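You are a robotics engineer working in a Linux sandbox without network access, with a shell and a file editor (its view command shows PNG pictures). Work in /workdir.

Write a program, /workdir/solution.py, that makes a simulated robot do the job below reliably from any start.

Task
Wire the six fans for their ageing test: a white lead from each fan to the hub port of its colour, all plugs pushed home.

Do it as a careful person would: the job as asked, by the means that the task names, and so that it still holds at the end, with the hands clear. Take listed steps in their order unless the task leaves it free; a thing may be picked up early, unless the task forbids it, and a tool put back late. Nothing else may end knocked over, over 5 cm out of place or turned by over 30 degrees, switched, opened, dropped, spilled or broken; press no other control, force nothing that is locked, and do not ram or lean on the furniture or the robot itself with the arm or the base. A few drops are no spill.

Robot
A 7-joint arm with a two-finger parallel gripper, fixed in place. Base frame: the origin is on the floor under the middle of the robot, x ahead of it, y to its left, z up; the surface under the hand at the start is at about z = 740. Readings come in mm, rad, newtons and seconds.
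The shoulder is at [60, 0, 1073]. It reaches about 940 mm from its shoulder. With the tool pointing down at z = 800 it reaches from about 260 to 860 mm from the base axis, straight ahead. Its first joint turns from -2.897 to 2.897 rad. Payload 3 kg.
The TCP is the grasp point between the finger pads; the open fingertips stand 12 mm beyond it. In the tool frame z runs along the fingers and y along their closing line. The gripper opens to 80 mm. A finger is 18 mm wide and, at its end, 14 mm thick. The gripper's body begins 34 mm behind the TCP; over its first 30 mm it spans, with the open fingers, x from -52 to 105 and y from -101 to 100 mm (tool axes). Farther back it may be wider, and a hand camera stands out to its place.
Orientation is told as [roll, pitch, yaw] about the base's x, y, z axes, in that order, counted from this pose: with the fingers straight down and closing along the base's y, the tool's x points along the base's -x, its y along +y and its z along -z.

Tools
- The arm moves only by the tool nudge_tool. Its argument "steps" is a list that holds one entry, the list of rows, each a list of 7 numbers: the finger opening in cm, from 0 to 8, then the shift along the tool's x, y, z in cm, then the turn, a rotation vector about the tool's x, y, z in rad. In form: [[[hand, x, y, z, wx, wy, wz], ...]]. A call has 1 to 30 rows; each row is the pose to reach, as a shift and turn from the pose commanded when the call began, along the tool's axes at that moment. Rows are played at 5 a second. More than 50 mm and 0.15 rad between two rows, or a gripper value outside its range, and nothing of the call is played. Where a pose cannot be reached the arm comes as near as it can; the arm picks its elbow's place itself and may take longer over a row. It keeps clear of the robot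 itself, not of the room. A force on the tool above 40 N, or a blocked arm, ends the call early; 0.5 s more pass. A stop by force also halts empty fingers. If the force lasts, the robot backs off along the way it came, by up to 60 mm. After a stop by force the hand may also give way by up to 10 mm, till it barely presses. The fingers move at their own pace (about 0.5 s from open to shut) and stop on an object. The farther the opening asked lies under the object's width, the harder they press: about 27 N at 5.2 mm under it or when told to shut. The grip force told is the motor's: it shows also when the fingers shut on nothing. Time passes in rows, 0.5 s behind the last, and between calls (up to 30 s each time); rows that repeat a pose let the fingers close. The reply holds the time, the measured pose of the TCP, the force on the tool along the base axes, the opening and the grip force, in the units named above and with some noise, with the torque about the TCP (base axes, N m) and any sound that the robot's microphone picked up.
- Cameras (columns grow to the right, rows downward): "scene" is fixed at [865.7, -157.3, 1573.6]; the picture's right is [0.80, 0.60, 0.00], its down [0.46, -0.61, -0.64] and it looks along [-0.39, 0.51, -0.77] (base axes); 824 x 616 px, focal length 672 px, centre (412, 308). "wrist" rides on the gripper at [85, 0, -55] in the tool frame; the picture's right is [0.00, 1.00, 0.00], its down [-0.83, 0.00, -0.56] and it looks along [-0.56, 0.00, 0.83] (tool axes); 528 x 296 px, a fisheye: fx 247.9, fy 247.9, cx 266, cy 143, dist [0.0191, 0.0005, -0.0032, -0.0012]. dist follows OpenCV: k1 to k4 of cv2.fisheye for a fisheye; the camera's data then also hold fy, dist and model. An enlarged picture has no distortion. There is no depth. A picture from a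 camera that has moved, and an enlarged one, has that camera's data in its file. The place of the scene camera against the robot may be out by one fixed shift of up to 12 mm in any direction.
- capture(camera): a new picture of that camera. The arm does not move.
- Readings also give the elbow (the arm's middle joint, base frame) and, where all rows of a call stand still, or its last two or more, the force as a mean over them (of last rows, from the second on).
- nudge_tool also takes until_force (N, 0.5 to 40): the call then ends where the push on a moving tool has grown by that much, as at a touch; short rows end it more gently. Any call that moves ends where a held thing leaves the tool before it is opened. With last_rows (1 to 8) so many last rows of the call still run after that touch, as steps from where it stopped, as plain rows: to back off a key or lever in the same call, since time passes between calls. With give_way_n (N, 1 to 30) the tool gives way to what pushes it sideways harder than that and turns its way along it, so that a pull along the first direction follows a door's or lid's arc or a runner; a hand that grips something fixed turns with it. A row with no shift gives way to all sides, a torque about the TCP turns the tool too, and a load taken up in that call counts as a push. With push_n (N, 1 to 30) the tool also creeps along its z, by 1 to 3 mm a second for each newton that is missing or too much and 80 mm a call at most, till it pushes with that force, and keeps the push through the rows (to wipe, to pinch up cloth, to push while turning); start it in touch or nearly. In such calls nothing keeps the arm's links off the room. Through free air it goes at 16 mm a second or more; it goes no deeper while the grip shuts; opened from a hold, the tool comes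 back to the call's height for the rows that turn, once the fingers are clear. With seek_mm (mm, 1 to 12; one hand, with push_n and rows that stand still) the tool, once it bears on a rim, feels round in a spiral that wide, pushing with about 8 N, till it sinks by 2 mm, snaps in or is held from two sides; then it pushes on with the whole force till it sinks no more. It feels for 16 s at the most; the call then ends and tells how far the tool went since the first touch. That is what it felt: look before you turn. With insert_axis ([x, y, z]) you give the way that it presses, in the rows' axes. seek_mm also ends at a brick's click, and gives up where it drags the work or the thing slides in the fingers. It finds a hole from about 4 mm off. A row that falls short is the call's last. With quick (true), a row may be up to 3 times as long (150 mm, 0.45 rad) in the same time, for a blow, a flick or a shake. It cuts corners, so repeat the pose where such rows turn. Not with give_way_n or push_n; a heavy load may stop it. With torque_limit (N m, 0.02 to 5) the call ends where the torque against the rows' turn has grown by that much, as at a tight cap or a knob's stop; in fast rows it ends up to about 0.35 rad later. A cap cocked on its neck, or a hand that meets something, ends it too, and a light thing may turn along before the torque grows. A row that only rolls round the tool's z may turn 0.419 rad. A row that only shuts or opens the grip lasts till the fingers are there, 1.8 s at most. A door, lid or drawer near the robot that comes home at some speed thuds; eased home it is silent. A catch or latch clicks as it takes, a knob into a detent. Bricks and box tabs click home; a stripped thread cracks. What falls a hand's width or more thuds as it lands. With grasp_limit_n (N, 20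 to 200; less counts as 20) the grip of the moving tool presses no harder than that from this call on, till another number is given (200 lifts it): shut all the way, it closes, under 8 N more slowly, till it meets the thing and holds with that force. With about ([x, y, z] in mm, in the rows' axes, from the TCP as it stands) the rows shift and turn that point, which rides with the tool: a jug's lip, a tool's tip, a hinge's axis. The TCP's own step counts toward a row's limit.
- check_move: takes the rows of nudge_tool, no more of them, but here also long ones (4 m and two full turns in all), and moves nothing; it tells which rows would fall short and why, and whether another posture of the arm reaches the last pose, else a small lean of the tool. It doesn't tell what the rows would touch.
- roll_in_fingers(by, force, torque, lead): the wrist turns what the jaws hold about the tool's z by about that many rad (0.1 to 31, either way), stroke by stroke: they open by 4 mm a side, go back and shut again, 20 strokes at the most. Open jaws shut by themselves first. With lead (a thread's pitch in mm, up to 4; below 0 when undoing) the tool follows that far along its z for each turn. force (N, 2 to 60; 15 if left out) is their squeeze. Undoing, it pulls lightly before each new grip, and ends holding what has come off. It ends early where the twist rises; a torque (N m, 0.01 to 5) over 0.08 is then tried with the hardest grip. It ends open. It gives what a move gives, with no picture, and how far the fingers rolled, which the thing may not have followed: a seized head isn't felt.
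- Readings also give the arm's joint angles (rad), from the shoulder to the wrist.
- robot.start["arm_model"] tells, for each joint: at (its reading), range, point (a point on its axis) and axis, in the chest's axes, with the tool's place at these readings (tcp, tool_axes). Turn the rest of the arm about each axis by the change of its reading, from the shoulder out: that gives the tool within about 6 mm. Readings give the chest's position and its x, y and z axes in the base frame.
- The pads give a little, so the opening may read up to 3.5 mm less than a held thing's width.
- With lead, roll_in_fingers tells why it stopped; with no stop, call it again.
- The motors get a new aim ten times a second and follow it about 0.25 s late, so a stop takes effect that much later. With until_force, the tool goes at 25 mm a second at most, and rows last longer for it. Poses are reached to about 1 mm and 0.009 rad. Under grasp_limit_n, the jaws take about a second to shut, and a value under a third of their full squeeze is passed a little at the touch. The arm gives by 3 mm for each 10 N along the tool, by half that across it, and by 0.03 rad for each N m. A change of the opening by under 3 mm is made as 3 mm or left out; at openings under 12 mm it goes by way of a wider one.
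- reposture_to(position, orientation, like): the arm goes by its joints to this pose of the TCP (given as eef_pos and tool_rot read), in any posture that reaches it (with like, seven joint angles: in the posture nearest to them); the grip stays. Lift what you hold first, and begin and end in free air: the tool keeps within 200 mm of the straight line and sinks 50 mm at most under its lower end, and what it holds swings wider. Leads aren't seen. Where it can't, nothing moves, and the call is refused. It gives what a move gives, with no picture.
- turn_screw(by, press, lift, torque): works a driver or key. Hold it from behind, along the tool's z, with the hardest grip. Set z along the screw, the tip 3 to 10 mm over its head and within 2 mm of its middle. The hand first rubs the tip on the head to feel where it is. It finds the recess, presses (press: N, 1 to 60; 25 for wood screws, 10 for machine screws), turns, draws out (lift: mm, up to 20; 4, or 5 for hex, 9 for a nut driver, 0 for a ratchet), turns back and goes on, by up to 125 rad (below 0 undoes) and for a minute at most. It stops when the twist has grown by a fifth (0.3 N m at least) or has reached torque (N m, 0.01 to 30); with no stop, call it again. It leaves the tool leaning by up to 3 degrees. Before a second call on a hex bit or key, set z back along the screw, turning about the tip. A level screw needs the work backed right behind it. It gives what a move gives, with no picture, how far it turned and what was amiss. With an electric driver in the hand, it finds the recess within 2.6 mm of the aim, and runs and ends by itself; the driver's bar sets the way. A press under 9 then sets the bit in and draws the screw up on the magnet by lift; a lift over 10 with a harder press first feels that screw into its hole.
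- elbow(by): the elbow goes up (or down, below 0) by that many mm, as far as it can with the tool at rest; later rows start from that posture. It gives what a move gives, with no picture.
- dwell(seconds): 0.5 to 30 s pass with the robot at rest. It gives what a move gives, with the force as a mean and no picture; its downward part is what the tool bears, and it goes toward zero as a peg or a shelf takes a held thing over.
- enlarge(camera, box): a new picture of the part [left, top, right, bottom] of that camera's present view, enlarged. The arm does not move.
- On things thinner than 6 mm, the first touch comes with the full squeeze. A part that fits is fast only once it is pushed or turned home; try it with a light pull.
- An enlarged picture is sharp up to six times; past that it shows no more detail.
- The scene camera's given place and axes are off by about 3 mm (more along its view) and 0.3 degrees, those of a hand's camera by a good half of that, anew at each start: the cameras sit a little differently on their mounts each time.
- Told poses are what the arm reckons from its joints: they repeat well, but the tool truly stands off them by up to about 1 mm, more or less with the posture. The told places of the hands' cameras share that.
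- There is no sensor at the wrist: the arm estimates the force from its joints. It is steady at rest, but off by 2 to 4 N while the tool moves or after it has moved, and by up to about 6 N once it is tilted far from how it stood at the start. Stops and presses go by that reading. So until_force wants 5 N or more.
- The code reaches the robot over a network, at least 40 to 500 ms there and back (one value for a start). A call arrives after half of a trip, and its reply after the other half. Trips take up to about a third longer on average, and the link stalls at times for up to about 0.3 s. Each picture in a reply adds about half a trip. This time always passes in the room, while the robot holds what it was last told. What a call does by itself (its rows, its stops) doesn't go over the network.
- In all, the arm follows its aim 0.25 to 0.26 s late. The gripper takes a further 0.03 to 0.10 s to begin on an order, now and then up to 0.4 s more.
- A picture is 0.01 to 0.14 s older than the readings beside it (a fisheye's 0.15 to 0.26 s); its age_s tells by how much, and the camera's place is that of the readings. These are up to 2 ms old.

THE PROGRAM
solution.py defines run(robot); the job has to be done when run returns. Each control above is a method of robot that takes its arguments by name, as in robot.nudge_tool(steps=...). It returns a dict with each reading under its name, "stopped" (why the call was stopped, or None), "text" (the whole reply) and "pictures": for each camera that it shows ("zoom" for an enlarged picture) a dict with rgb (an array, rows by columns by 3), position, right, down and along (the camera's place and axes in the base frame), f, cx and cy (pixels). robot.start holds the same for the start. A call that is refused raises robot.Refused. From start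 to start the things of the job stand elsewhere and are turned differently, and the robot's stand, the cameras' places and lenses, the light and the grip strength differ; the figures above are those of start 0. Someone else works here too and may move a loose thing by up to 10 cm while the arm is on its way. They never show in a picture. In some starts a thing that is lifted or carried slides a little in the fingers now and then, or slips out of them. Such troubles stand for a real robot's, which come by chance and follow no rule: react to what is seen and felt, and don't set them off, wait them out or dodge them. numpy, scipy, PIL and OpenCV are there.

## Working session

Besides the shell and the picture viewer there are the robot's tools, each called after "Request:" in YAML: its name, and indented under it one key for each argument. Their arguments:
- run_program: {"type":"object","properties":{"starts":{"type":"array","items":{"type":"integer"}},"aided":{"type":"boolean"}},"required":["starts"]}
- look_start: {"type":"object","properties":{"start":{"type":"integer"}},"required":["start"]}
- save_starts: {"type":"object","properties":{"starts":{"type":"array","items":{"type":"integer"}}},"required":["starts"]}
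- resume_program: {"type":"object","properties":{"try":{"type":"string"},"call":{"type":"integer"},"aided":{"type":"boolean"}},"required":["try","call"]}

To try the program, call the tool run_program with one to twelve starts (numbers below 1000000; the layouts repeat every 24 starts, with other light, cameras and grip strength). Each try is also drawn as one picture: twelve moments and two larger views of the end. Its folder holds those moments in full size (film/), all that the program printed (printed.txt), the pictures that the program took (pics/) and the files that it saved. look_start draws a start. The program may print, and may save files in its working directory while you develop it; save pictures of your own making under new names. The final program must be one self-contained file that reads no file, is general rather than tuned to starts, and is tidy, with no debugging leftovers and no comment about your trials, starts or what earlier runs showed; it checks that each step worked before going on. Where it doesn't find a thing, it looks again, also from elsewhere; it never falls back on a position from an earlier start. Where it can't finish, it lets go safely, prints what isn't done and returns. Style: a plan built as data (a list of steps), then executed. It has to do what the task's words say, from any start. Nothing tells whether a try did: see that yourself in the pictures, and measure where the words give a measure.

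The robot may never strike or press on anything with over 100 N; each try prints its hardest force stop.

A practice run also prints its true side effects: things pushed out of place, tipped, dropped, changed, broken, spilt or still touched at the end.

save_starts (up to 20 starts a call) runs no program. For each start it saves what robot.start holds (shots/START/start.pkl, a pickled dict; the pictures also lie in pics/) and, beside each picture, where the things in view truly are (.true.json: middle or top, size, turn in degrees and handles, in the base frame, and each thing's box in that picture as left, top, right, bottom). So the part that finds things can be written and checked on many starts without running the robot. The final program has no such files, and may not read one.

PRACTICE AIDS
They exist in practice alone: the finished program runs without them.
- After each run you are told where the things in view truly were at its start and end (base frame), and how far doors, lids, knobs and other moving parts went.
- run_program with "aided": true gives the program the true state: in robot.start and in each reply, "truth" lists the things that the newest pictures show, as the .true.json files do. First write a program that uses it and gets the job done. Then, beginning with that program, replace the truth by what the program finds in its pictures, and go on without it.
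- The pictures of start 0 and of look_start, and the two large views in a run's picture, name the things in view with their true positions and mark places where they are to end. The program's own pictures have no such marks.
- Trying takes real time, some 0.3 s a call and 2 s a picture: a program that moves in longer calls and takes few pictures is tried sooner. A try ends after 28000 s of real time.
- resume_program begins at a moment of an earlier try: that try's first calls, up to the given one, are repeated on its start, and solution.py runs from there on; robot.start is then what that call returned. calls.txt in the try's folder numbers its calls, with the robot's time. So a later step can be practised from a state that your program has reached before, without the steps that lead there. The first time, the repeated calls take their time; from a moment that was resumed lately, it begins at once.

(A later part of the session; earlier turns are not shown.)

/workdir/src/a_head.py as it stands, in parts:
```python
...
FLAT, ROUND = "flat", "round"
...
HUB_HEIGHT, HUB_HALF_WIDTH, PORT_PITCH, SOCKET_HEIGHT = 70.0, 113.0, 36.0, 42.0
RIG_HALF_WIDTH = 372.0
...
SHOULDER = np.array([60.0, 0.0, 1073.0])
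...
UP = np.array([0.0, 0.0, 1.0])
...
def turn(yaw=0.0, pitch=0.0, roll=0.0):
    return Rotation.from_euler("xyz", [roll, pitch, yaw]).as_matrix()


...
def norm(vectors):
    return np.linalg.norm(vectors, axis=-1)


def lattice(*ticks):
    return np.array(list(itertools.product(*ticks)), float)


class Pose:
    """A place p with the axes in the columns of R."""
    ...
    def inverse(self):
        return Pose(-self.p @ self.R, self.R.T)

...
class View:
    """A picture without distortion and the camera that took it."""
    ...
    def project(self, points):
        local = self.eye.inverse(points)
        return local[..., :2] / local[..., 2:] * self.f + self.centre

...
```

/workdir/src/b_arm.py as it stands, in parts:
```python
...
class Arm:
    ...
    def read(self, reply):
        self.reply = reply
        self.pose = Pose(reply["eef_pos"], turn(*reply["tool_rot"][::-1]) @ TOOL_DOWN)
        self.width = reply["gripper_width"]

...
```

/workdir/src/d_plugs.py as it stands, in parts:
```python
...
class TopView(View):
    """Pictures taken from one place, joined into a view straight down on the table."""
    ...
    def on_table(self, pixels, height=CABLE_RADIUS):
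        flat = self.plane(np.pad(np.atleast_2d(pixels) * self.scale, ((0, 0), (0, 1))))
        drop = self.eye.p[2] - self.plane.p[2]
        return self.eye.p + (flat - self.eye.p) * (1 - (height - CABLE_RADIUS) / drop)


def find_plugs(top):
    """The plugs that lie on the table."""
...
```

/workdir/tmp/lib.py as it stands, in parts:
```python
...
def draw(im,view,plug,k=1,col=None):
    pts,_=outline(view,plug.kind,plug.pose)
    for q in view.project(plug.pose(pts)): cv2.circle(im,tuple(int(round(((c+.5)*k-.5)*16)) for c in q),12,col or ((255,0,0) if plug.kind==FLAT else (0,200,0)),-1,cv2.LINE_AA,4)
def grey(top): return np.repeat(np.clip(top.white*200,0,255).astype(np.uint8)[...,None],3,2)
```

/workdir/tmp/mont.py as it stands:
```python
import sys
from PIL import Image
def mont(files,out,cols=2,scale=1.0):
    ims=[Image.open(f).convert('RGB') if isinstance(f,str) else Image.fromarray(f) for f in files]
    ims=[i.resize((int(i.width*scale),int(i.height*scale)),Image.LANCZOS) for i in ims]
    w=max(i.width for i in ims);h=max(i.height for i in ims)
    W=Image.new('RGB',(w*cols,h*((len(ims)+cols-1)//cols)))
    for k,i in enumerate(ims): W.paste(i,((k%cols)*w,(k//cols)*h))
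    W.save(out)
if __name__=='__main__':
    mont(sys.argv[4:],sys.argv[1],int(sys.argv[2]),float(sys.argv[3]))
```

```bash
cd /workdir && cat src/c_rig.py src/d_plugs.py
```

```text
# ---------------------------------------------------------------- finding the rig

def spot_hub(view, around, radius, yaws, scale):
    """The best match for the row of coloured labels on the hub's black top: score, rig pose."""
    count, pitch = int(2 * radius / scale), int(round(PORT_PITCH / scale))
    best = 0.0, None
    for yaw in yaws:
        plane = Pose(around + HUB_HEIGHT * UP, turn(yaw)) @ Pose([-radius, -radius, 0])
        rgb, covered = view.flatten(plane, scale, (count, count))
        light = np.log(rgb.astype(np.float32) + 30)
        light[~covered] = np.nan
        box = np.ones(int(24 / scale) | 1, np.float32)
        mean = cv2.sepFilter2D(light, -1, box / len(box), box / len(box))
        red, green, blue = cv2.split(mean)
        value, tint = np.maximum(np.maximum(red, green), blue), (red - green) + 1j * (green - blue)
        behind = int(round(32 / scale))
        contrast = np.minimum(value[:, :-behind] - value[:, behind:], 1.2)
        change = np.minimum(abs(tint[pitch:] - tint[:-pitch]), 0.8)[:, :-behind]
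        rows = count - 5 * pitch
        score = np.nan_to_num(np.min([contrast[k * pitch:][:rows] for k in range(6)], 0)
                              * np.mean([change[k * pitch:][:rows] for k in range(5)], 0))
        row, column = np.unravel_index(score.argmax(), score.shape)
        if score[row, column] > best[0]:
            origin = [column * scale - 16, row * scale + 2.5 * PORT_PITCH, -HUB_HEIGHT]
            best = score[row, column], plane @ Pose(origin)
    return best


def spot_holes(view, middle, half_width, scale):
    """The sockets seen round this pose on the rig's front: (match, kind, place, colour) each."""
    half_height = 18
    plane = middle @ Pose([0, -half_width, -half_height], np.roll(np.eye(3), 1, 0))
    rgb, _ = view.flatten(plane, scale, (int(2 * half_width / scale), int(2 * half_height / scale)))
    vivid = 2.0 * rgb.max(2).astype(np.float32) - rgb.min(2)
    y, z = np.meshgrid(*(scale * np.arange(-round(half / scale), round(half / scale) + 1) for half in (11, 7)))
    outside = {FLAT: np.maximum(abs(y) - 7.0, abs(z) - 3.2), ROUND: np.hypot(y, z) - 3.7}
    holes = []
    for kind, distance in outside.items():
        template = np.clip(distance / 0.8 + 0.5, 0, 1).astype(np.float32)
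        match = cv2.matchTemplate(vivid, template, cv2.TM_CCOEFF_NORMED)
        peaks = (match == ndimage.maximum_filter(match, int(15 / scale))) & (match > 0.65)
        for row, column in np.argwhere(peaks):
            surround = rgb[row:row + len(y), column:column + len(y[0])][distance > 1].astype(float)
            colour = np.median(surround, 0)
            even = np.percentile(norm(surround - colour), 85) < 0.25 * norm(colour)
            if even and np.ptp(colour) > 0.12 * colour.max() + 5:
                place = plane([column * scale + y.max(), row * scale + z.max(), 0])
                holes.append((match[row, column], kind, place, colour))
    return [hole for hole in holes
            if not any(other[0] > hole[0] and norm(other[2] - hole[2]) < 20 for other in holes)]


def hue(colour):
    red, green, blue = colour
    return np.arctan2(np.sqrt(3) * (green - blue), 2 * red - green - blue)


def colour_name(colour):
    names = {"orange": 28, "yellow": 55, "green": 130, "blue": 210, "purple": 265, "pink": 340}
    return min(names, key=lambda name: abs(wrap(hue(colour) - np.radians(names[name]))))


Socket = namedtuple("Socket", "kind colour pose")
Rig = namedtuple("Rig", "pose circuits")


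def measure_rig(arm, guess):
    """Look closely at the hub and both rows of fans; a circuit is {FLAT: port, ROUND: fan}."""
    def look_at_row(rig, side, kind, count):
        for back, aside, height in ((120, 0, 175), (135, 25, 200), (110, -25, 165)):
            arm.reach(camera_pose(rig([-back, 0.9 * side + aside, height]), rig.yaw, CAMERA_LEAN))
            middle = rig @ Pose([0, side, SOCKET_HEIGHT])
            view = arm.look(middle([[0, -130, 0], [0, 130, 0]]))
            holes = [hole for hole in spot_holes(view, middle, 135, 0.2) if hole[1] == kind]
            if len(holes) == count:
                holes.sort(key=lambda hole: hole[2] @ rig.R[:, 1])
                return view, np.array([hole[2] for hole in holes]), [hole[3] for hole in holes]
        raise Trouble(f"cannot make out the {kind} sockets")

    view, ports, port_colours = look_at_row(guess, 0, FLAT, 6)
    ports = np.array([view.slide(port, ports.mean(0), UP) for port in ports])
    step = np.polyfit(np.arange(6), ports, 1)[0]
    ports = view.eye.p + (ports - view.eye.p) * PORT_PITCH / norm(step)
    rig = Pose(ports.mean(0) - SOCKET_HEIGHT * UP, turn(np.arctan2(-step[0], step[1])))
    fans, fan_colours = [], []
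    for side in (-250, 250):
        view, places, colours = look_at_row(rig, side, ROUND, 3)
        fans += [view.slide(place, ports.mean(0), UP) for place in places]
        fan_colours += colours
    apart = np.array([[abs(wrap(hue(fan) - hue(port))) for port in port_colours] for fan in fan_colours])
    pairs = linear_sum_assignment(apart ** 2)
    if apart[pairs].max() > 0.5:
        raise Trouble("the fans' colours do not match the hub's")
    circuits = []
    for fan, port in zip(*pairs):
        name = colour_name(fan_colours[fan])
        circuits.append({FLAT: Socket(FLAT, name, Pose(ports[port], rig.R)),
                         ROUND: Socket(ROUND, name, Pose(fans[fan], rig.R))})
    return Rig(rig, circuits)


def overviews(arm):
    """Pictures in which to search for the hub: the scene's, then the wrist's all round."""
    yield View(arm.robot.start["pictures"]["scene"])
    bearing = np.arctan2(arm.pose.p[1], arm.pose.p[0])
    for yaw in np.clip(bearing + np.array([0.0, 0.7, -0.7, -1.4, 1.4]), -1.6, 1.6):
        ahead = Pose(NOMINAL_TABLE * UP, turn(yaw))
        arm.reach(camera_pose(ahead([450, 0, 480]), yaw, 0.5))
        yield arm.look(ahead(lattice((450, 900), (-380, 380), (HUB_HEIGHT,))))
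        yield View(arm.robot.capture(camera="scene")["pictures"]["scene"])


def find_rig(arm):
    for view in overviews(arm):
        yaws = np.radians(np.arange(-120, 121, 4))
        score, guess = spot_hub(view, np.array([400, 0, NOMINAL_TABLE]), 950, yaws, 4.0)
        if score < 0.1:
            continue
        try:
            arm.reach(camera_pose(guess([-220, 0, 450]), guess.yaw, 0.35))
            arm.calibrate()
            view = arm.look(guess(lattice((-70, 110), (-190, 190), (HUB_HEIGHT,))))
            score, guess = spot_hub(view, guess.p, 200, guess.yaw + np.radians(np.arange(-8, 9)), 2.0)
            if score > 0.1:
                return measure_rig(arm, guess)
        except Trouble as trouble:
            print(f"Looking for the hub again: {trouble}.")
    raise Trouble("the hub and the fans were not found")


# ---------------------------------------------------------------- finding the plugs

def rings(*sections):
    """Points on circles round the x axis; a section is (x, radius)."""
    circle = heading(np.arange(16) * np.pi / 8)
    return np.vstack([np.column_stack([np.full(16, x), radius * circle]) for x, radius in sections])


def rounded_box(half, radius):
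    corners = lattice(*[(-1, 1)] * 3)[:, None]
    bulge = lattice(*[(0, 1)] * 3)[1:]
    return (corners * (np.subtract(half, radius) + radius * bulge / norm(bulge)[:, None])).reshape(-1, 3)


BOOT_END = -BODY_HALF - BOOT_LENGTH
TIP_END = BODY_HALF + TIP_LENGTH
BOOT = rings((-BODY_HALF, 3.7), (BOOT_END, 2.45))
CABLE_STUB = rings((BOOT_END, 2.6), (BOOT_END - 8, 3.2))
BODY = {FLAT: rounded_box((BODY_HALF, 8.0, 4.5), 1.5),
        ROUND: rings((-13, 4.6), (-12.6, 5.2), (-12, 5.5), (12, 5.5), (12.6, 5.2), (13, 4.6))}
TIP = {FLAT: lattice((BODY_HALF, TIP_END), (-6, 6), (-2.25, 2.25)),
       ROUND: rings((BODY_HALF, 2.75), (TIP_END, 2.75))}

Plug = namedtuple("Plug", "kind pose match")


def outline(view, kind, pose, count=90):
    """Points on the seen outline of a plug's white parts, and their outward normals in the picture."""
    parts = BODY[kind], BOOT, CABLE_STUB
    pixels = [view.project(pose(part)).astype(np.float32) for part in parts]
    hulls = [cv2.convexHull(part, returnPoints=False)[:, 0] for part in pixels]
    sides = [np.roll(part[hull], -1, 0) - part[hull] for part, hull in zip(pixels, hulls)]
    normals = [side[:, ::-1] * [1, -1] / norm(side)[:, None] for side in sides]
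    spacing = norm(sides[0]).sum() / count
    points, outward = [], []
    for k in (0, 1):
        run = np.r_[0, np.cumsum(norm(sides[k]))]
        along = np.interp(np.arange(0, run[-1] - 1e-3, spacing), run, np.arange(len(run)))
        side, share = along.astype(int), along[:, None] % 1
        corners = parts[k][hulls[k]]
        edge = corners[side] * (1 - share) + np.roll(corners, -1, 0)[side] * share
        seen = view.project(pose(edge))
        free = np.ones(len(edge), bool)
        for other in {0, 1, 2} - {k}:
            beyond = seen @ normals[other].T - (pixels[other][hulls[other]] * normals[other]).sum(1)
            free &= beyond.max(1) > 0.5 * spacing
        points.append(edge[free])
        outward.append(normals[k][side][free])
    return np.vstack(points), np.vstack(outward)


def fit_plug(view, white, kind, guess, freedom, searches=(2.5, 1.5, 1.0, 0.7)):
    """Move a plug's outline onto the edges of the white; freedom is the guess's spread, as a twist."""
    pose, moved = guess, np.zeros(6)
    stiffness = np.diag(1 / np.square(freedom))
    for search in searches:
        points, outward = outline(view, kind, pose)
        pixels = view.project(pose(points))
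        per_mm = view.f / view.eye.inverse(pose.p)[2]
        offsets = np.linspace(-search, search, 41)
        across = pixels[:, None] + outward[:, None] * offsets[:, None] * per_mm
        gap = outward[:, None] * max(0.2 * per_mm, 1.0)
        fall = sample(white, across - gap) - sample(white, across + gap)
        best = (fall * (1 - 0.4 * (offsets / search) ** 2)).argmax(1)
        inside = np.median(sample(white, pixels - outward * per_mm))
        strength = np.clip(fall[np.arange(len(best)), best] / (0.1 * inside + 1e-6) - 0.5, 0, 1)
        slopes = np.column_stack([((view.project(pose.nudged(0.01 * axis)(points)) - pixels) * outward).sum(1)
                                  for axis in np.eye(6)]) / (0.01 * per_mm)
        twist = np.zeros(6)
        for _ in range(5):
            weight = strength / (1 + ((offsets[best] - slopes @ twist) / (0.25 * search)) ** 2) / 0.4 ** 2
            twist = np.linalg.solve(slopes.T * weight @ slopes + stiffness,
                                    slopes.T * weight @ offsets[best] - stiffness @ moved)
        pose, moved = pose.nudged(twist), moved + twist
    return Plug(kind, pose, np.mean(strength * (abs(offsets[best] - slopes @ twist) < 0.45)))


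def whiteness(rgb, valid, scale):
    """0 on the ground and about 1 on narrow white things, but for the table's long light edge."""
    pale = np.where(valid, rgb.min(2), 255).astype(np.uint8)
    kernel = np.ones((int(36 / scale) | 1,) * 2, np.uint8)
    ground = cv2.morphologyEx(cv2.medianBlur(pale, 5), cv2.MORPH_OPEN, kernel)
    if len(pale) * scale > 250:
        line = np.ones((int(220 / scale) | 1, 1), np.uint8)
        widened = cv2.dilate(pale, np.ones((1, 3), np.uint8))
        ground = np.maximum(ground, cv2.morphologyEx(widened, cv2.MORPH_OPEN, line))
    rise = cv2.subtract(pale, ground) * valid
    peak = cv2.dilate(cv2.medianBlur(rise, 3), np.ones((int(14 / scale) | 1,) * 2, np.uint8))
    peak = cv2.blur(peak.astype(np.float32), (int(8 / scale) | 1,) * 2)
    return np.minimum(rise / np.maximum(peak, 0.6 * ground + 25), 1.2)


class TopView(View):
    """Pictures taken from one place, joined into a view straight down on the table."""

    def __init__(self, views, rig, low, high, scale):
        size = tuple(int(extent / scale) for extent in np.subtract(high, low))
        self.plane = rig @ Pose([low[0], high[1], CABLE_RADIUS], np.diag([1.0, -1.0, -1.0]))
        self.eye, self.scale = Pose(views[0].eye.p, self.plane.R), scale
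        foot = self.plane.inverse(self.eye.p) / scale
        self.f, self.centre = -foot[2], foot[:2]
        white, total = np.zeros((2, *size[::-1]), np.float32)
        open_table = np.ones(size[::-1], np.uint8)
        block = self.project(rig(lattice((0, 400), (-RIG_HALF_WIDTH, RIG_HALF_WIDTH), (0,))))
        block = np.vstack([block, self.project(rig(lattice((0, 400), (-355, 355), (58,))))])
        cv2.fillConvexPoly(open_table, cv2.convexHull(block.astype(np.int32)), 0)
        for view in views:
            rgb, covered = view.flatten(self.plane, scale, size)
            left, top, width, height = cv2.boundingRect(covered.astype(np.uint8))
            part = np.s_[top:top + height, left:left + width]
            margin = cv2.distanceTransform(np.pad(covered[part].astype(np.uint8), 1), cv2.DIST_L1, 3)[1:-1, 1:-1]
            white[part] += margin * whiteness(rgb[part], covered[part] & (open_table[part] > 0), scale)
            total[part] += margin
        self.white = white / np.maximum(total, 1e-3)

    def on_table(self, pixels, height=CABLE_RADIUS):
        flat = self.plane(np.pad(np.atleast_2d(pixels) * self.scale, ((0, 0), (0, 1))))
        drop = self.eye.p[2] - self.plane.p[2]
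        return self.eye.p + (flat - self.eye.p) * (1 - (height - CABLE_RADIUS) / drop)


def find_plugs(top):
    """The plugs that lie on the table."""
    thick = cv2.distanceTransform((top.white > 0.4).astype(np.uint8), cv2.DIST_L2, 5) * top.scale
    peaks = (thick > 4.0) & (thick >= ndimage.maximum_filter(thick, int(7 / top.scale)))
    soft = cv2.GaussianBlur(np.minimum(top.white, 0.8) / 0.8, (0, 0), 0.5 / top.scale)
    swollen = ndimage.maximum_filter(top.white, int(6 / top.scale))
    shifts = lattice(*[np.arange(-12, 12.1, 1.0)] * 2) / top.scale
    seeds, found = [], []
    for row, column in sorted(np.argwhere(peaks), key=lambda peak: -thick[tuple(peak)]):
        seed = np.array([column, row], float)
        if any(norm(seed - other) * top.scale < 10 for other in seeds):
            continue
        seeds.append(seed)
        near = shifts[sample(thick, seed + shifts) > 3.6]
        yaws = np.radians(np.arange(0, 360, 6))
        backward = -np.pad(heading(yaws), ((0, 0), (0, 1)))[:, None] * np.arange(4, 30, 2)[:, None]
        yaws = yaws[sample(swollen, top.project(top.on_table(seed) + backward)).min(1) > 0.4]
        for kind, roll, height in ((FLAT, 0.0, 4.5), (ROUND, 0.0, 5.5), (FLAT, np.pi / 2, 8.0)):
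            best = 0.45, None
            for yaw in yaws:
                pose = Pose(top.on_table(seed, height)[0], turn(yaw, 0, roll))
                points, outward = outline(top, kind, pose, 40)
                pixels = top.project(pose(points)) + near[:, None]
                step = outward * 1.1 / top.scale
                score = (sample(soft, pixels - step) - sample(soft, pixels + step)).mean(1)
                if score.max() > best[0]:
                    best = score.max(), Pose(top.on_table(seed + near[score.argmax()], height)[0], pose.R)
            if best[1]:
                freedom = (2, 0.5, 2, 0.03, 0.1, 0.03) if roll else (2, 2, 0.5, 0.03, 0.03, 0.1)
                plug = fit_plug(top, top.white, kind, best[1], freedom)
                found.append(plug._replace(match=plug.match - 0.1 * bool(roll)))
                if plug.match > 0.85:
                    seeds.append(top.project(plug.pose.p))
    plugs = []
    for plug in sorted(found, key=lambda plug: -plug.match):
        if plug.match > 0.5 and all(norm(plug.pose.p - other.pose.p) > 10 for other in plugs):
            plugs.append(plug)
    return plugs
```

```bash
cd /workdir && cat src/e_trace.py; cat tmp/lib.py tmp/t_survey.py; tail -60 solution.py
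```

```text
# ---------------------------------------------------------------- following the cables

def cable_end(top, plug):
    """Where a plug's cable starts in the picture (in mm) and its heading there."""
    start, onward = top.project(plug.pose([[BOOT_END, 0, 0], [BOOT_END - 5, 0, 0]])) * top.scale
    return start, np.arctan2(*(onward - start)[::-1])


def unlike_cable(top, places, angles):
    """How little the picture looks like a cable that runs through these places at these angles."""
    across = heading(angles + np.pi / 2)
    pixels = places / top.scale
    slant = ((pixels - top.centre) * across).sum(-1) / top.f
    radius = across * (np.hypot(1, slant) * CABLE_RADIUS / top.scale)[..., None]
    left_out, left, middle, right, right_out = (sample(top.white, pixels + k * radius)
                                                for k in (-1.5, -0.5, 0, 0.5, 1.5))
    core = np.minimum(middle, np.minimum(left, right))
    edges = np.clip(np.array([core - left_out, core - right_out]) / (0.75 * np.maximum(middle, 0.3)), 0, 1)
    return 1.5 * np.clip(1 - core / 0.5, 0, 1) + 1.0 * (1 - edges.max(0)) + 0.15 * (1 - edges.min(0))


def follow_cable(top, plug, others):
    """The likeliest course of the cable from a plug to each of the others: {index: (cost, path)}."""
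    stride, bends = 4.0, np.array([0, 0.04, 0.09, 0.15, 0.22, 0.32, 0.45])
    bends = np.r_[bends, -bends[1:]]
    place, angle = cable_end(top, plug)
    places, angles, bend, cost = place[None], np.array([angle]), np.zeros(1), np.zeros(1)
    goals = [cable_end(top, other) for other in others]
    history, arrivals = [(places, None)], {}
    for step in range(1, int(1.2 * CABLE_LENGTH / stride)):
        parent, new_bend = np.repeat(np.arange(len(cost)), len(bends)), np.tile(bends, len(cost))
        places = places[parent] + stride * heading(angles[parent] + new_bend / 2)
        angles = angles[parent] + new_bend
        cost = (cost[parent] + unlike_cable(top, places, angles)
                + 3 * new_bend ** 2 + 8 * (new_bend - bend[parent]) ** 2)
        keep = np.argsort(cost)
        keep = keep[cost[keep] < cost.min() + 22]
        state = np.column_stack([places, wrap(angles) * 12])
        for cell, most in ((0.7, 1), (8.0, 10)):
            cells = np.floor(state[keep] / cell) @ [1e8, 1e4, 1]
            order = np.argsort(cells, kind="stable")
            rank = np.arange(len(keep)) - np.searchsorted(cells[order], cells[order])
            keep = keep[np.sort(order[rank < most])]
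        keep = keep[np.argsort(cost[keep] + 12 * (sample(top.white, places[keep] / top.scale) < 0.3))[:400]]
        places, angles, bend, cost = places[keep], angles[keep], new_bend[keep], cost[keep]
        history.append((places, parent[keep]))
        wrong_length = 3 * np.log1p(((step * stride - CABLE_LENGTH) / 15) ** 2)
        for index, (goal, goal_angle) in enumerate(goals):
            apart = norm(places - goal)
            total = cost + wrong_length + 0.15 * apart ** 2 + 6 * wrap(angles + np.pi - goal_angle) ** 2
            best = total.argmin()
            if apart[best] < 8 and total[best] < arrivals.get(index, (np.inf,))[0]:
                arrivals[index] = total[best], step, best
    courses = {}
    for index, (total, step, best) in arrivals.items():
        path = []
        for places, parents in history[step::-1]:
            path.append(places[best])
            best = None if parents is None else parents[best]
        courses[index] = total, top.on_table(np.array(path[::-1]) / top.scale)
    return courses

import glob,json,pickle,time,sys,os
sys.path.insert(0,'/workdir/tmp')
from PIL import Image
from mont import mont
for _f in sorted(glob.glob('/workdir/src/[a-y]_*.py')): exec(compile(open(_f).read(),_f,'exec'))
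def pic(f):
    p=json.load(open(f[:-3]+'json'));p['rgb']=np.array(Image.open(f).convert('RGB'));p['position']=np.array(p['position']);return p
np.set_printoptions(linewidth=200,suppress=True)
def draw(im,view,plug,k=1,col=None):
    pts,_=outline(view,plug.kind,plug.pose)
    for q in view.project(plug.pose(pts)): cv2.circle(im,tuple(int(round(((c+.5)*k-.5)*16)) for c in q),12,col or ((255,0,0) if plug.kind==FLAT else (0,200,0)),-1,cv2.LINE_AA,4)
def grey(top): return np.repeat(np.clip(top.white*200,0,255).astype(np.uint8)[...,None],3,2)
exec(open('/workdir/tmp/lib.py').read())
np.set_printoptions(linewidth=200,suppress=True)
ims=[]
for f in sorted(glob.glob('runs/008_*/data.pkl')):
    d=pickle.load(open(f,'rb'));rig=Pose(*d['pose']);rig=Pose(rig.p,turn(np.round(rig.yaw/(np.pi/4))*np.pi/4));t=time.time()
    top=TopView([View(p) for p in d['survey']][::-1],rig,(-430,-565),(60,565),.5);t1=time.time()
    P=find_plugs(top);t2=time.time()
    F=sorted([p for p in P if p.kind==FLAT],key=lambda p:-rig.inverse(p.pose.p)[1]);R=sorted([p for p in P if p.kind==ROUND],key=lambda p:-rig.inverse(p.pose.p)[1])
    C=np.full((len(F),len(R)),80.);paths={}
    for i,a in enumerate(F):
        for j,(c,pa) in follow_cable(top,a,R).items(): C[i,j]=min(c,80);paths[i,j]=pa
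    I,J=linear_sum_assignment(C);marg=[]
    for i,j in zip(I,J):
        D=C.copy();D[i,j]=1e3;marg.append(D[linear_sum_assignment(D)].sum()-C[I,J].sum())
    err=[]
    for x in d['truth']:
        if 'plug' in x['name']:
            p=min(P,key=lambda p:norm(p.pose.p-x['centre']));err.append([*p.pose.inverse(x['centre']),np.degrees(wrap(p.pose.yaw-np.radians(x['yaw']+90))),p.kind in x['name']])
    err=np.array(err)
    err[:,0]-=4.5;print(f[14:16],len(F),len(R),np.round(sorted(p.match for p in P)[:3],2),'cost',C[I,J].round(),'marg',np.round(marg),'len',[4*len(paths.get(k,[0]))-4 for k in zip(I,J)],'d',[round(norm(F[i].pose.p-R[j].pose.p)) for i,j in zip(I,J)],abs(err).max(0).round(1)[:4],err[:,4].min(),np.round([t1-t,t2-t1,time.time()-t2],1))
        fan_colours += colours
    apart = np.array([[abs(wrap(hue(fan) - hue(port))) for port in port_colours] for fan in fan_colours])
    pairs = linear_sum_assignment(apart ** 2)
    if apart[pairs].max() > 0.5:
        raise Trouble("the fans' colours do not match the hub's")
    circuits = []
    for fan, port in zip(*pairs):
        name = colour_name(fan_colours[fan])
        circuits.append({FLAT: Socket(FLAT, name, Pose(ports[port], rig.R)),
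                         ROUND: Socket(ROUND, name, Pose(fans[fan], rig.R))})
    return Rig(rig, circuits)


def overviews(arm):
    """Pictures in which to search for the hub: the scene's, then the wrist's all round."""
    yield View(arm.robot.start["pictures"]["scene"])
    bearing = np.arctan2(arm.pose.p[1], arm.pose.p[0])
    for yaw in np.clip(bearing + np.array([0.0, 0.7, -0.7, -1.4, 1.4]), -1.6, 1.6):
        ahead = Pose(NOMINAL_TABLE * UP, turn(yaw))
        arm.reach(camera_pose(ahead([450, 0, 480]), yaw, 0.5))
        yield arm.look(ahead(lattice((450, 900), (-380, 380), (HUB_HEIGHT,))))
        yield View(arm.robot.capture(camera="scene")["pictures"]["scene"])


def find_rig(arm):
    for view in overviews(arm):
        yaws = np.radians(np.arange(-120, 121, 4))
        score, guess = spot_hub(view, np.array([400, 0, NOMINAL_TABLE]), 950, yaws, 4.0)
        if score < 0.1:
            continue
        try:
            arm.reach(camera_pose(guess([-220, 0, 450]), guess.yaw, 0.35))
            arm.calibrate()
            view = arm.look(guess(lattice((-70, 110), (-190, 190), (HUB_HEIGHT,))))
            score, guess = spot_hub(view, guess.p, 200, guess.yaw + np.radians(np.arange(-8, 9)), 2.0)
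            if score > 0.1:
                return measure_rig(arm, guess)
        except Trouble as trouble:
            print(f"Looking for the hub again: {trouble}.")
    raise Trouble("the hub and the fans were not found")

import pickle
def run(robot):
    arm=Arm(robot);data={'truth':robot.start.get('truth')}
    name='rig';plain=arm.look
    def look(pts):
        v=plain(pts);data.setdefault(name,[]).append(dict(rgb=v.rgb,position=v.eye.p,right=v.eye.R[:,0],down=v.eye.R[:,1],along=v.eye.R[:,2],f=v.f,cx=v.centre[0],cy=v.centre[1],p=arm.pose.p,R=arm.pose.R,w=arm.width));return v
    arm.look=look
    R=find_rig(arm);rig=R.pose
    data['pose']=(rig.p,rig.R);data['e']=arm.camera_error;data['circ']=[{k:(s.colour,s.pose.p) for k,s in c.items()} for c in R.circuits]
    arm.reach(camera_pose(rig([-220,0,500]),rig.yaw,0.3));name='survey'
    for x in (-310,-80):
        for y in (-420,-140,140,420):
            look(rig(lattice((x-120,x+120),(y-145,y+145),(0,))))
    T=[t for t in data['truth'] if 'plug' in t['name']];name='close'
    for t in T[2:8]:
        c=np.array(t['centre'])
        arm.reach(camera_pose(c+165*UP,rig.yaw,CAMERA_LEAN-.1))
        look(c+lattice((-50,50),(-50,50),(0,))@rig.R.T)
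    pickle.dump(data,open('data.pkl','wb'))
```

View /workdir/start0/pics/000_scene.png

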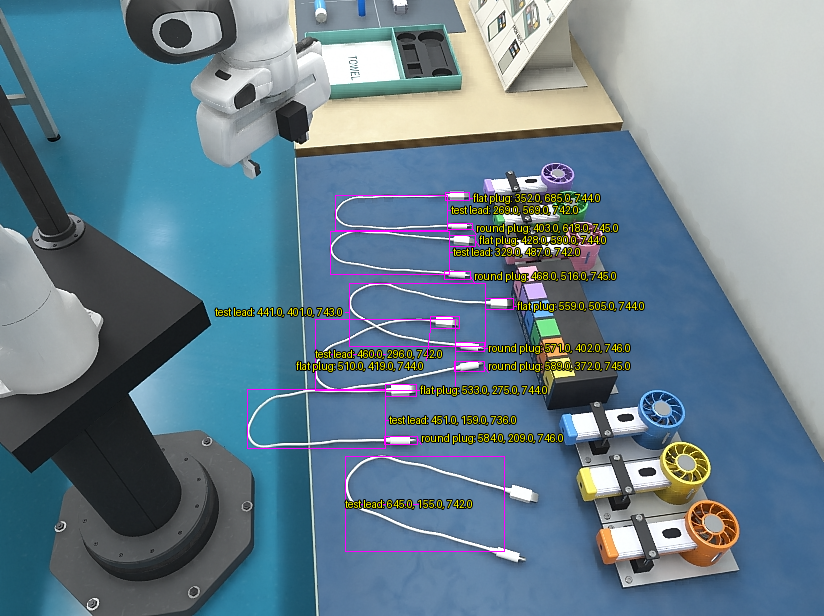

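```bash
cd /workdir && cat > tmp/t_show.py <<'EOF'
exec(open('/workdir/tmp/lib.py').read())
ims=[]
for f in sorted(glob.glob('runs/008_*/data.pkl')):
    d=pickle.load(open(f,'rb'));rig=Pose(*d['pose']);rig=Pose(rig.p,turn(np.round(rig.yaw/(np.pi/4))*np.pi/4))
    top=TopView([View(p) for p in d['survey']][::-1],rig,(-430,-565),(60,565),.5)
    im=grey(top)
    for c in d['circ']:
        for k in c: 
            q=top.project(c[k][1]-40*UP);cv2.circle(im,tuple(int(v) for v in q),10,(255,0,0) if k==FLAT else (0,255,0),-1)
    im=np.ascontiguousarray(np.rot90(im))
    im=cv2.resize(im,None,fx=.29,fy=.29,interpolation=cv2.INTER_AREA)
    cv2.putText(im,f[14:16]+' sh '+str(rig.inverse(SHOULDER).round()[:2]),(5,275),0,.6,(255,255,0),1)
    ims.append(im)
mont(ims,'tmp/a.png',3,1)
EOF
python tmp/t_show.py
```

```text
(no output)
```

View /workdir/tmp/a.png

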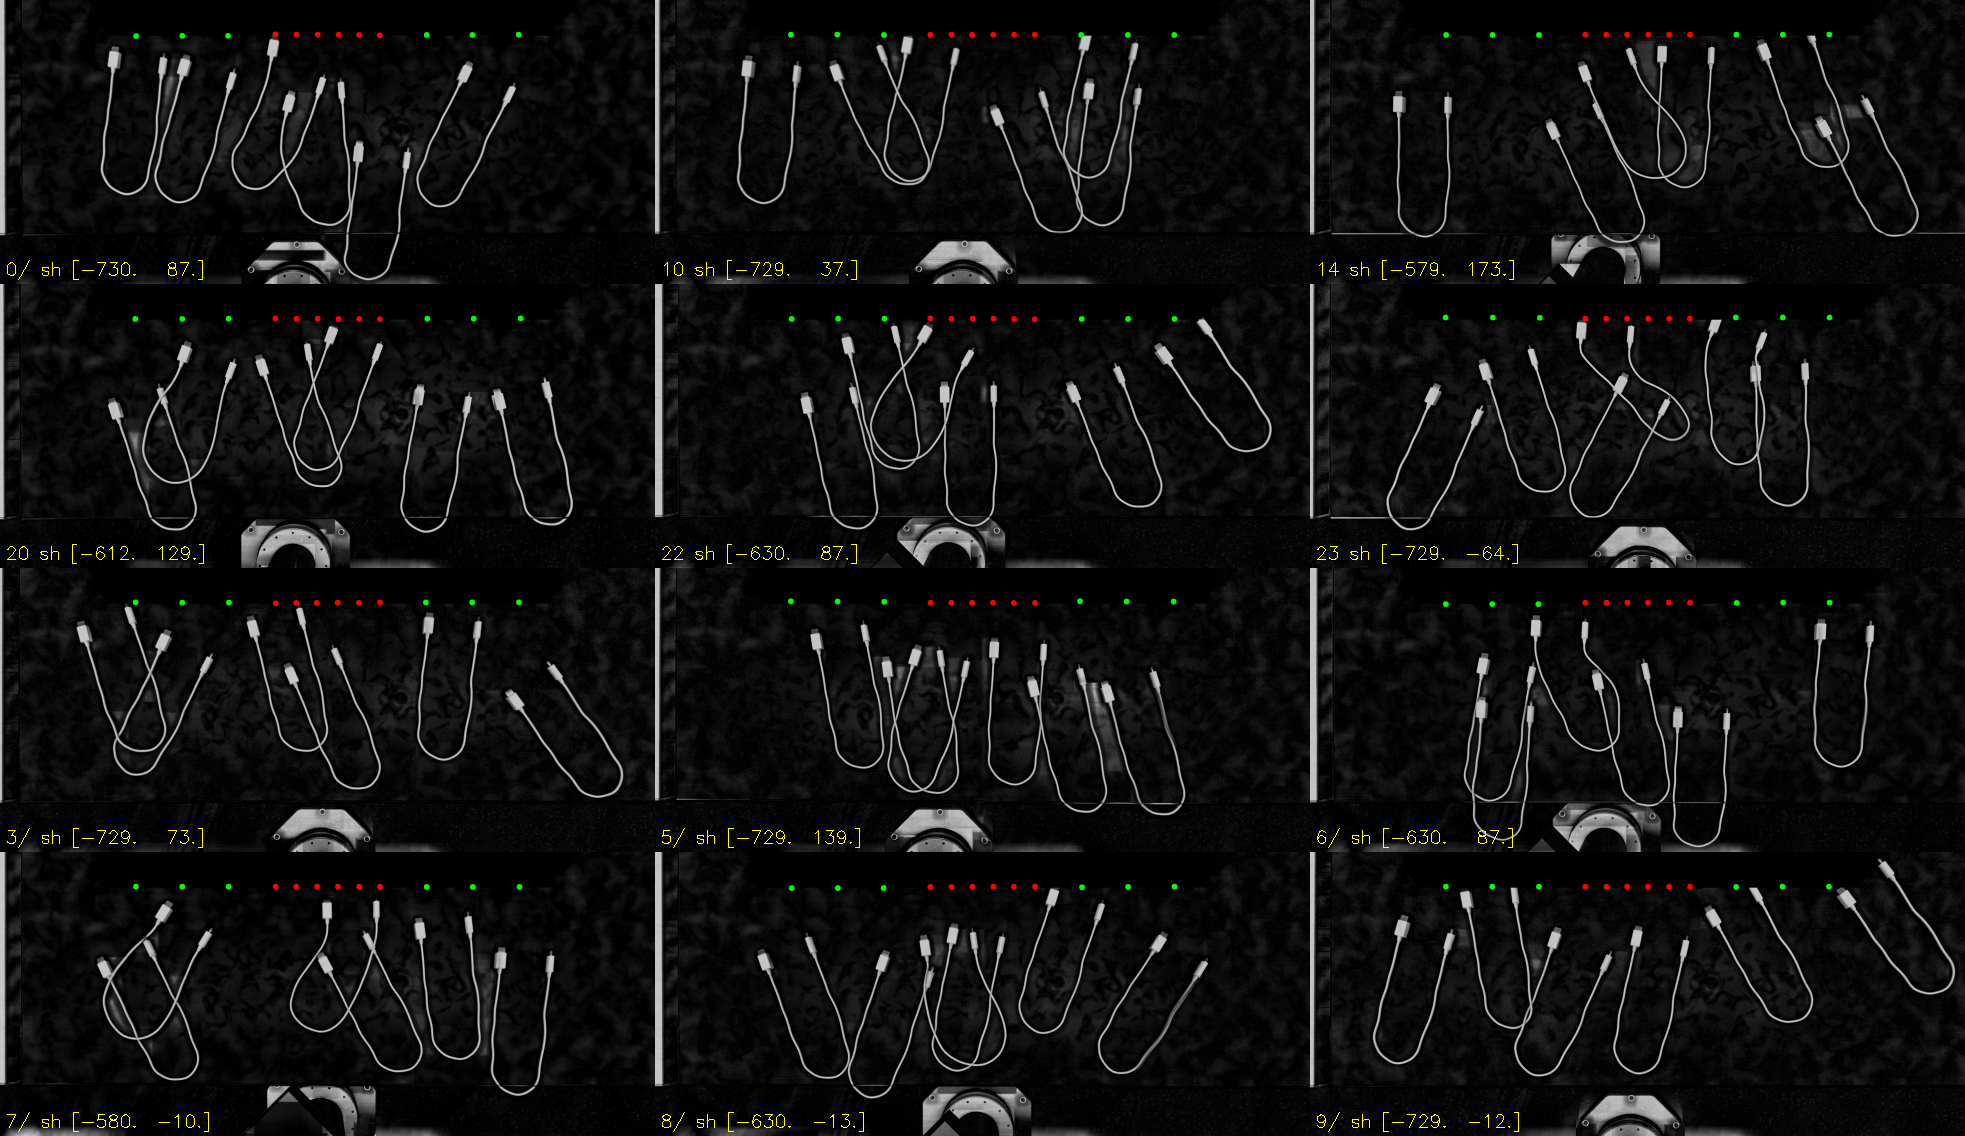

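```bash
cd /workdir && grep -n "snap" -B2 -A12 runs/005_start4/printed.txt | cut -c1-400 | head -60; cat runs/005_start4/calls.txt | cut -c1-200 | tail -12
```

```text
47-chest position: [0.1, 0.1, 1073.0]
48-chest axes: [[1.0, 0.0, 0.0001], [0.0, 1.0, 0.0], [-0.0001, 0.0, 1.0]]
49:heard: snap
50-stopped in row 10: it sank and bears again, or is held from two sides; the commanded pose is now the measured one
51-[-15.41883798   1.53979469  10.3       ]
52-go [517.9 410.3 791.3] err [ 0.4  0.1 -0.5] [0. 0. 0.] F [0.0, -1.1, 1.1] w 24.3 0.0 None t 20.6 real 1.2 []
53-go [518.3 410.4 840.8] err [-0.5  0.2 -0.7] [0. 0. 0.] F [-0.5, -1.1, -0.3] w 24.3 0.0 None t 21.7 real 0.5 []
54-[-15.27889952   1.823374    59.1       ]
55-{'name': 'test lead', 'centre': [170.0, 378.0, 742.0], 'corners': [[226.0, 482.0, 744.0], [91.0, 346.0, 741.0], [127.0, 302.0, 741.0], [281.0, 418.0, 745.0]], 'top_z': 746.0}
56-{'name': 'flat plug', 'centre': [246.0, 499.0, 744.0], 'size': [16.0, 9.0, 36.0], 'yaw': -49.0, 'tilt': 90, 'foot_top_z': [740.0, 749.0]}
57-{'name': 'round plug', 'centre': [301.0, 436.0, 745.0], 'size': [11.0, 11.0, 36.0], 'yaw': -49.0, 'tilt': 90, 'foot_top_z': [740.0, 751.0]}
58-{'name': 'test lead', 'centre': [320.0, 410.0, 743.0], 'corners': [[414.0, 481.0, 745.0], [342.0, 526.0, 744.0], [255.0, 356.0, 745.0], [302.0, 324.0, 743.0]], 'top_z': 746.0}
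59-{'name': 'flat plug', 'centre': [356.0, 548.0, 744.0], 'size': [16.0, 9.0, 36.0], 'yaw': -32.0, 'tilt': 90, 'foot_top_z': [740.0, 749.0]}
60-{'name': 'round plug', 'centre': [428.0, 503.0, 745.0], 'size': [11.0, 11.0, 36.0], 'yaw': -32.0, 'tilt': 90, 'foot_top_z': [740.0, 751.0]}
61-{'name': 'test lead', 'centre': [306.0, 311.0, 743.0], 'corners': [[391.0, 393.0, 746.0], [220.0, 308.0, 742.0], [241.0, 255.0, 742.0], [426.0, 310.0, 749.0]], 'top_z': 749.0}
11 10.4 s enlarge
12 10.8 s enlarge
13 12.8 s nudge_tool
14 13.1 s enlarge
15 13.4 s enlarge
16 18.3 s nudge_tool
17 18.5 s enlarge
18 18.8 s enlarge
19 20.6 s nudge_tool
20 21.7 s nudge_tool
21 21.9 s enlarge
22 22.3 s enlarge
```

```bash
cd /workdir && sed -n 30,50p runs/005_start4/printed.txt | cut -c1-500; python -c "
import pickle
d=pickle.load(open('shots/0/start.pkl','rb'));print(d.keys())"; python tmp/mont.py tmp/a.png 4 0.7 $(ls runs/005_start4/pics/*zoom*.png | head -12)
```

```text
elbow: [259.9, 149.0, 1283.0]
joints allow a turn about the tool's z of: [2.793, -4.189]
chest position: [0.1, 0.1, 1073.0]
chest axes: [[1.0, 0.0, 0.0], [0.0, 1.0, 0.0], [0.0, 0.0, 1.0]]
stopped in row 6: the force on the tool changed by as much as was asked; the commanded pose now lies on the row's line, as far along as the tool got
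time_s: 18.3
eef_pos: [517.9, 410.3, 791.3]
tool_rot: [-0.003, 0.033, 0.789]
ft_force: [-1.5, -3.5, 1.1]
mean force: [-7.5, -9.24, 1.56]
ft_torque: [0.23, 0.13, 0.0]
gripper_width: 15.4
grasp_force: 31.2
joint angles: [0.609, 0.644, 0.124, 1.923, -0.14, 0.616, 0.035]
elbow: [263.9, 154.0, 1277.1]
joints allow a turn about the tool's z of: [2.618, -4.189]
the tool went since the first touch: [5.5, 7.5, 0.6]
chest position: [0.1, 0.1, 1073.0]
chest axes: [[1.0, 0.0, 0.0001], [0.0, 1.0, 0.0], [-0.0001, 0.0, 1.0]]
heard: snap
stopped in row 10: it sank and bears again, or is held from two sides; the commanded pose is now the measured one
dict_keys(['stopped', 'text', 'time_s', 'eef_pos', 'tool_rot', 'ft_force', 'ft_torque', 'gripper_width', 'grasp_force', 'joint angles', 'elbow', 'chest position', 'chest axes', 'pictures', 'arm_model'])
```

View /workdir/tmp/a.png

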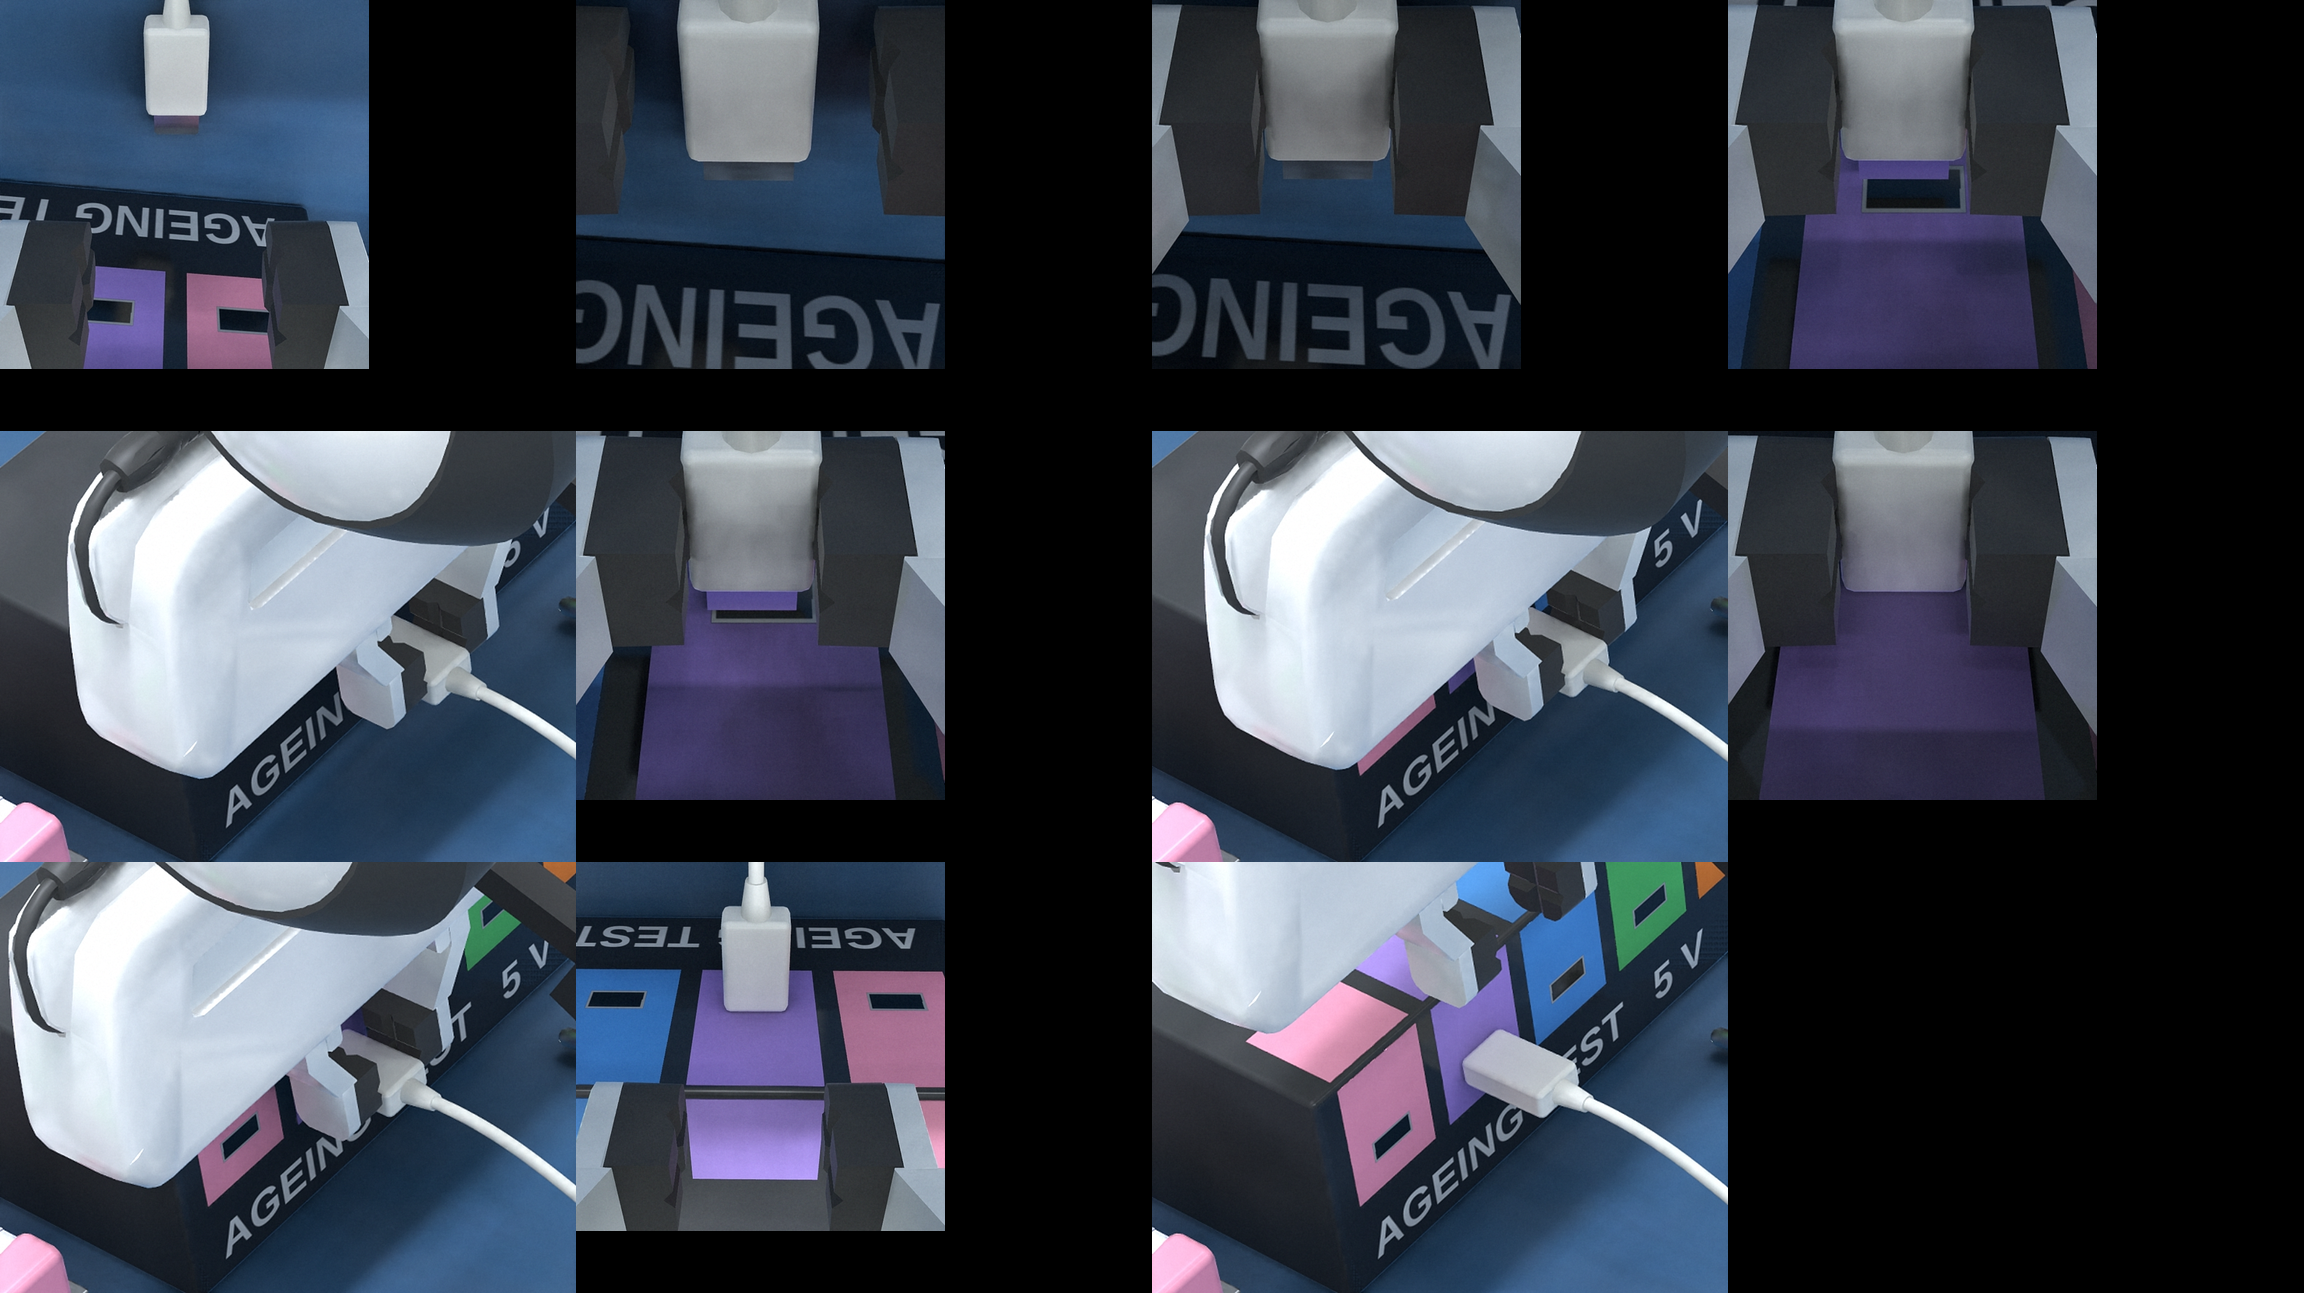

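```bash
cd /workdir && python - <<'EOF'
import re
s=open('src/d_plugs.py').read()
s=s.replace('''        block = self.project(rig(lattice((0, 400), (-RIG_HALF_WIDTH, RIG_HALF_WIDTH), (0,))))
        block = np.vstack([block, self.project(rig(lattice((0, 400), (-355, 355), (58,))))])
        cv2.fillConvexPoly(open_table, cv2.convexHull(block.astype(np.int32)), 0)
''','''        for front, half_width in ((0, HUB_HALF_WIDTH), (12, RIG_HALF_WIDTH)):
            block = np.vstack([lattice((front, 400), (-half_width, half_width), (0,)),
                               lattice((front, 400), (17 - half_width, half_width - 17), (58,))])
            cv2.fillConvexPoly(open_table, cv2.convexHull(self.project(rig(block)).astype(np.int32)), 0)
''')
s=s.replace('''def find_plugs(top):
    """The plugs that lie on the table."""''','''def find_plugs(top, wanted):
    """The plugs that lie on the table at places for which wanted holds."""''')
s=s.replace('''        if any(norm(seed - other) * top.scale < 10 for other in seeds):
            continue''','''        if any(norm(seed - other) * top.scale < 10 for other in seeds) or not wanted(top.on_table(seed)[0]):
            continue''')
open('src/d_plugs.py','w').write(s)
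EOF
cat > tmp/t6.py <<'EOF'
exec(open('/workdir/tmp/lib.py').read())
ims=[]
for s,(x,y) in ((6,(-180,270)),(14,(-10,-300)),(8,(-150,90)),(20,(-130,280)),(23,(-90,-200)),(7,(-140,380))):
    d=pickle.load(open(f'runs/008_start{s}/data.pkl','rb'));rig=Pose(*d['pose']);rig=Pose(rig.p,turn(np.round(rig.yaw/(np.pi/4))*np.pi/4));t=time.time()
    V=[View(p) for p in d['survey']]
    top=TopView(V,rig,(x-60,y-60),(x+60,y+60),.5)
    P=find_plugs(top,lambda p:True);print([(p.kind,round(p.match,2)) for p in P])
    im=cv2.resize(grey(top),None,fx=2,fy=2)
    for p in P: draw(im,top,p,2)
    ims.append(im)
mont(ims,'tmp/a.png',3,1)
EOF
python tmp/t6.py
```

```text
Traceback (most recent call last):
  File "/workdir/tmp/t6.py", line 6, in <module>
    top=TopView(V,rig,(x-60,y-60),(x+60,y+60),.5)
  File "/workdir/src/d_plugs.py", line 114, in __init__
    white[part] += margin * whiteness(rgb[part], covered[part] & (open_table[part] > 0), scale)
                            ~~~~~~~~~^^^^^^^^^^^^^^^^^^^^^^^^^^^^^^^^^^^^^^^^^^^^^^^^^^^^^^^^^^
  File "/workdir/src/d_plugs.py", line 83, in whiteness
    ground = cv2.morphologyEx(cv2.medianBlur(pale, 5), cv2.MORPH_OPEN, kernel)
                              ~~~~~~~~~~~~~~^^^^^^^^^
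cv2.error: OpenCV(4.12.0) /io/opencv/modules/imgproc/src/median_blur.dispatch.cpp:190: error: (-215:Assertion failed) !_src0.empty() in function 'medianBlur'
```

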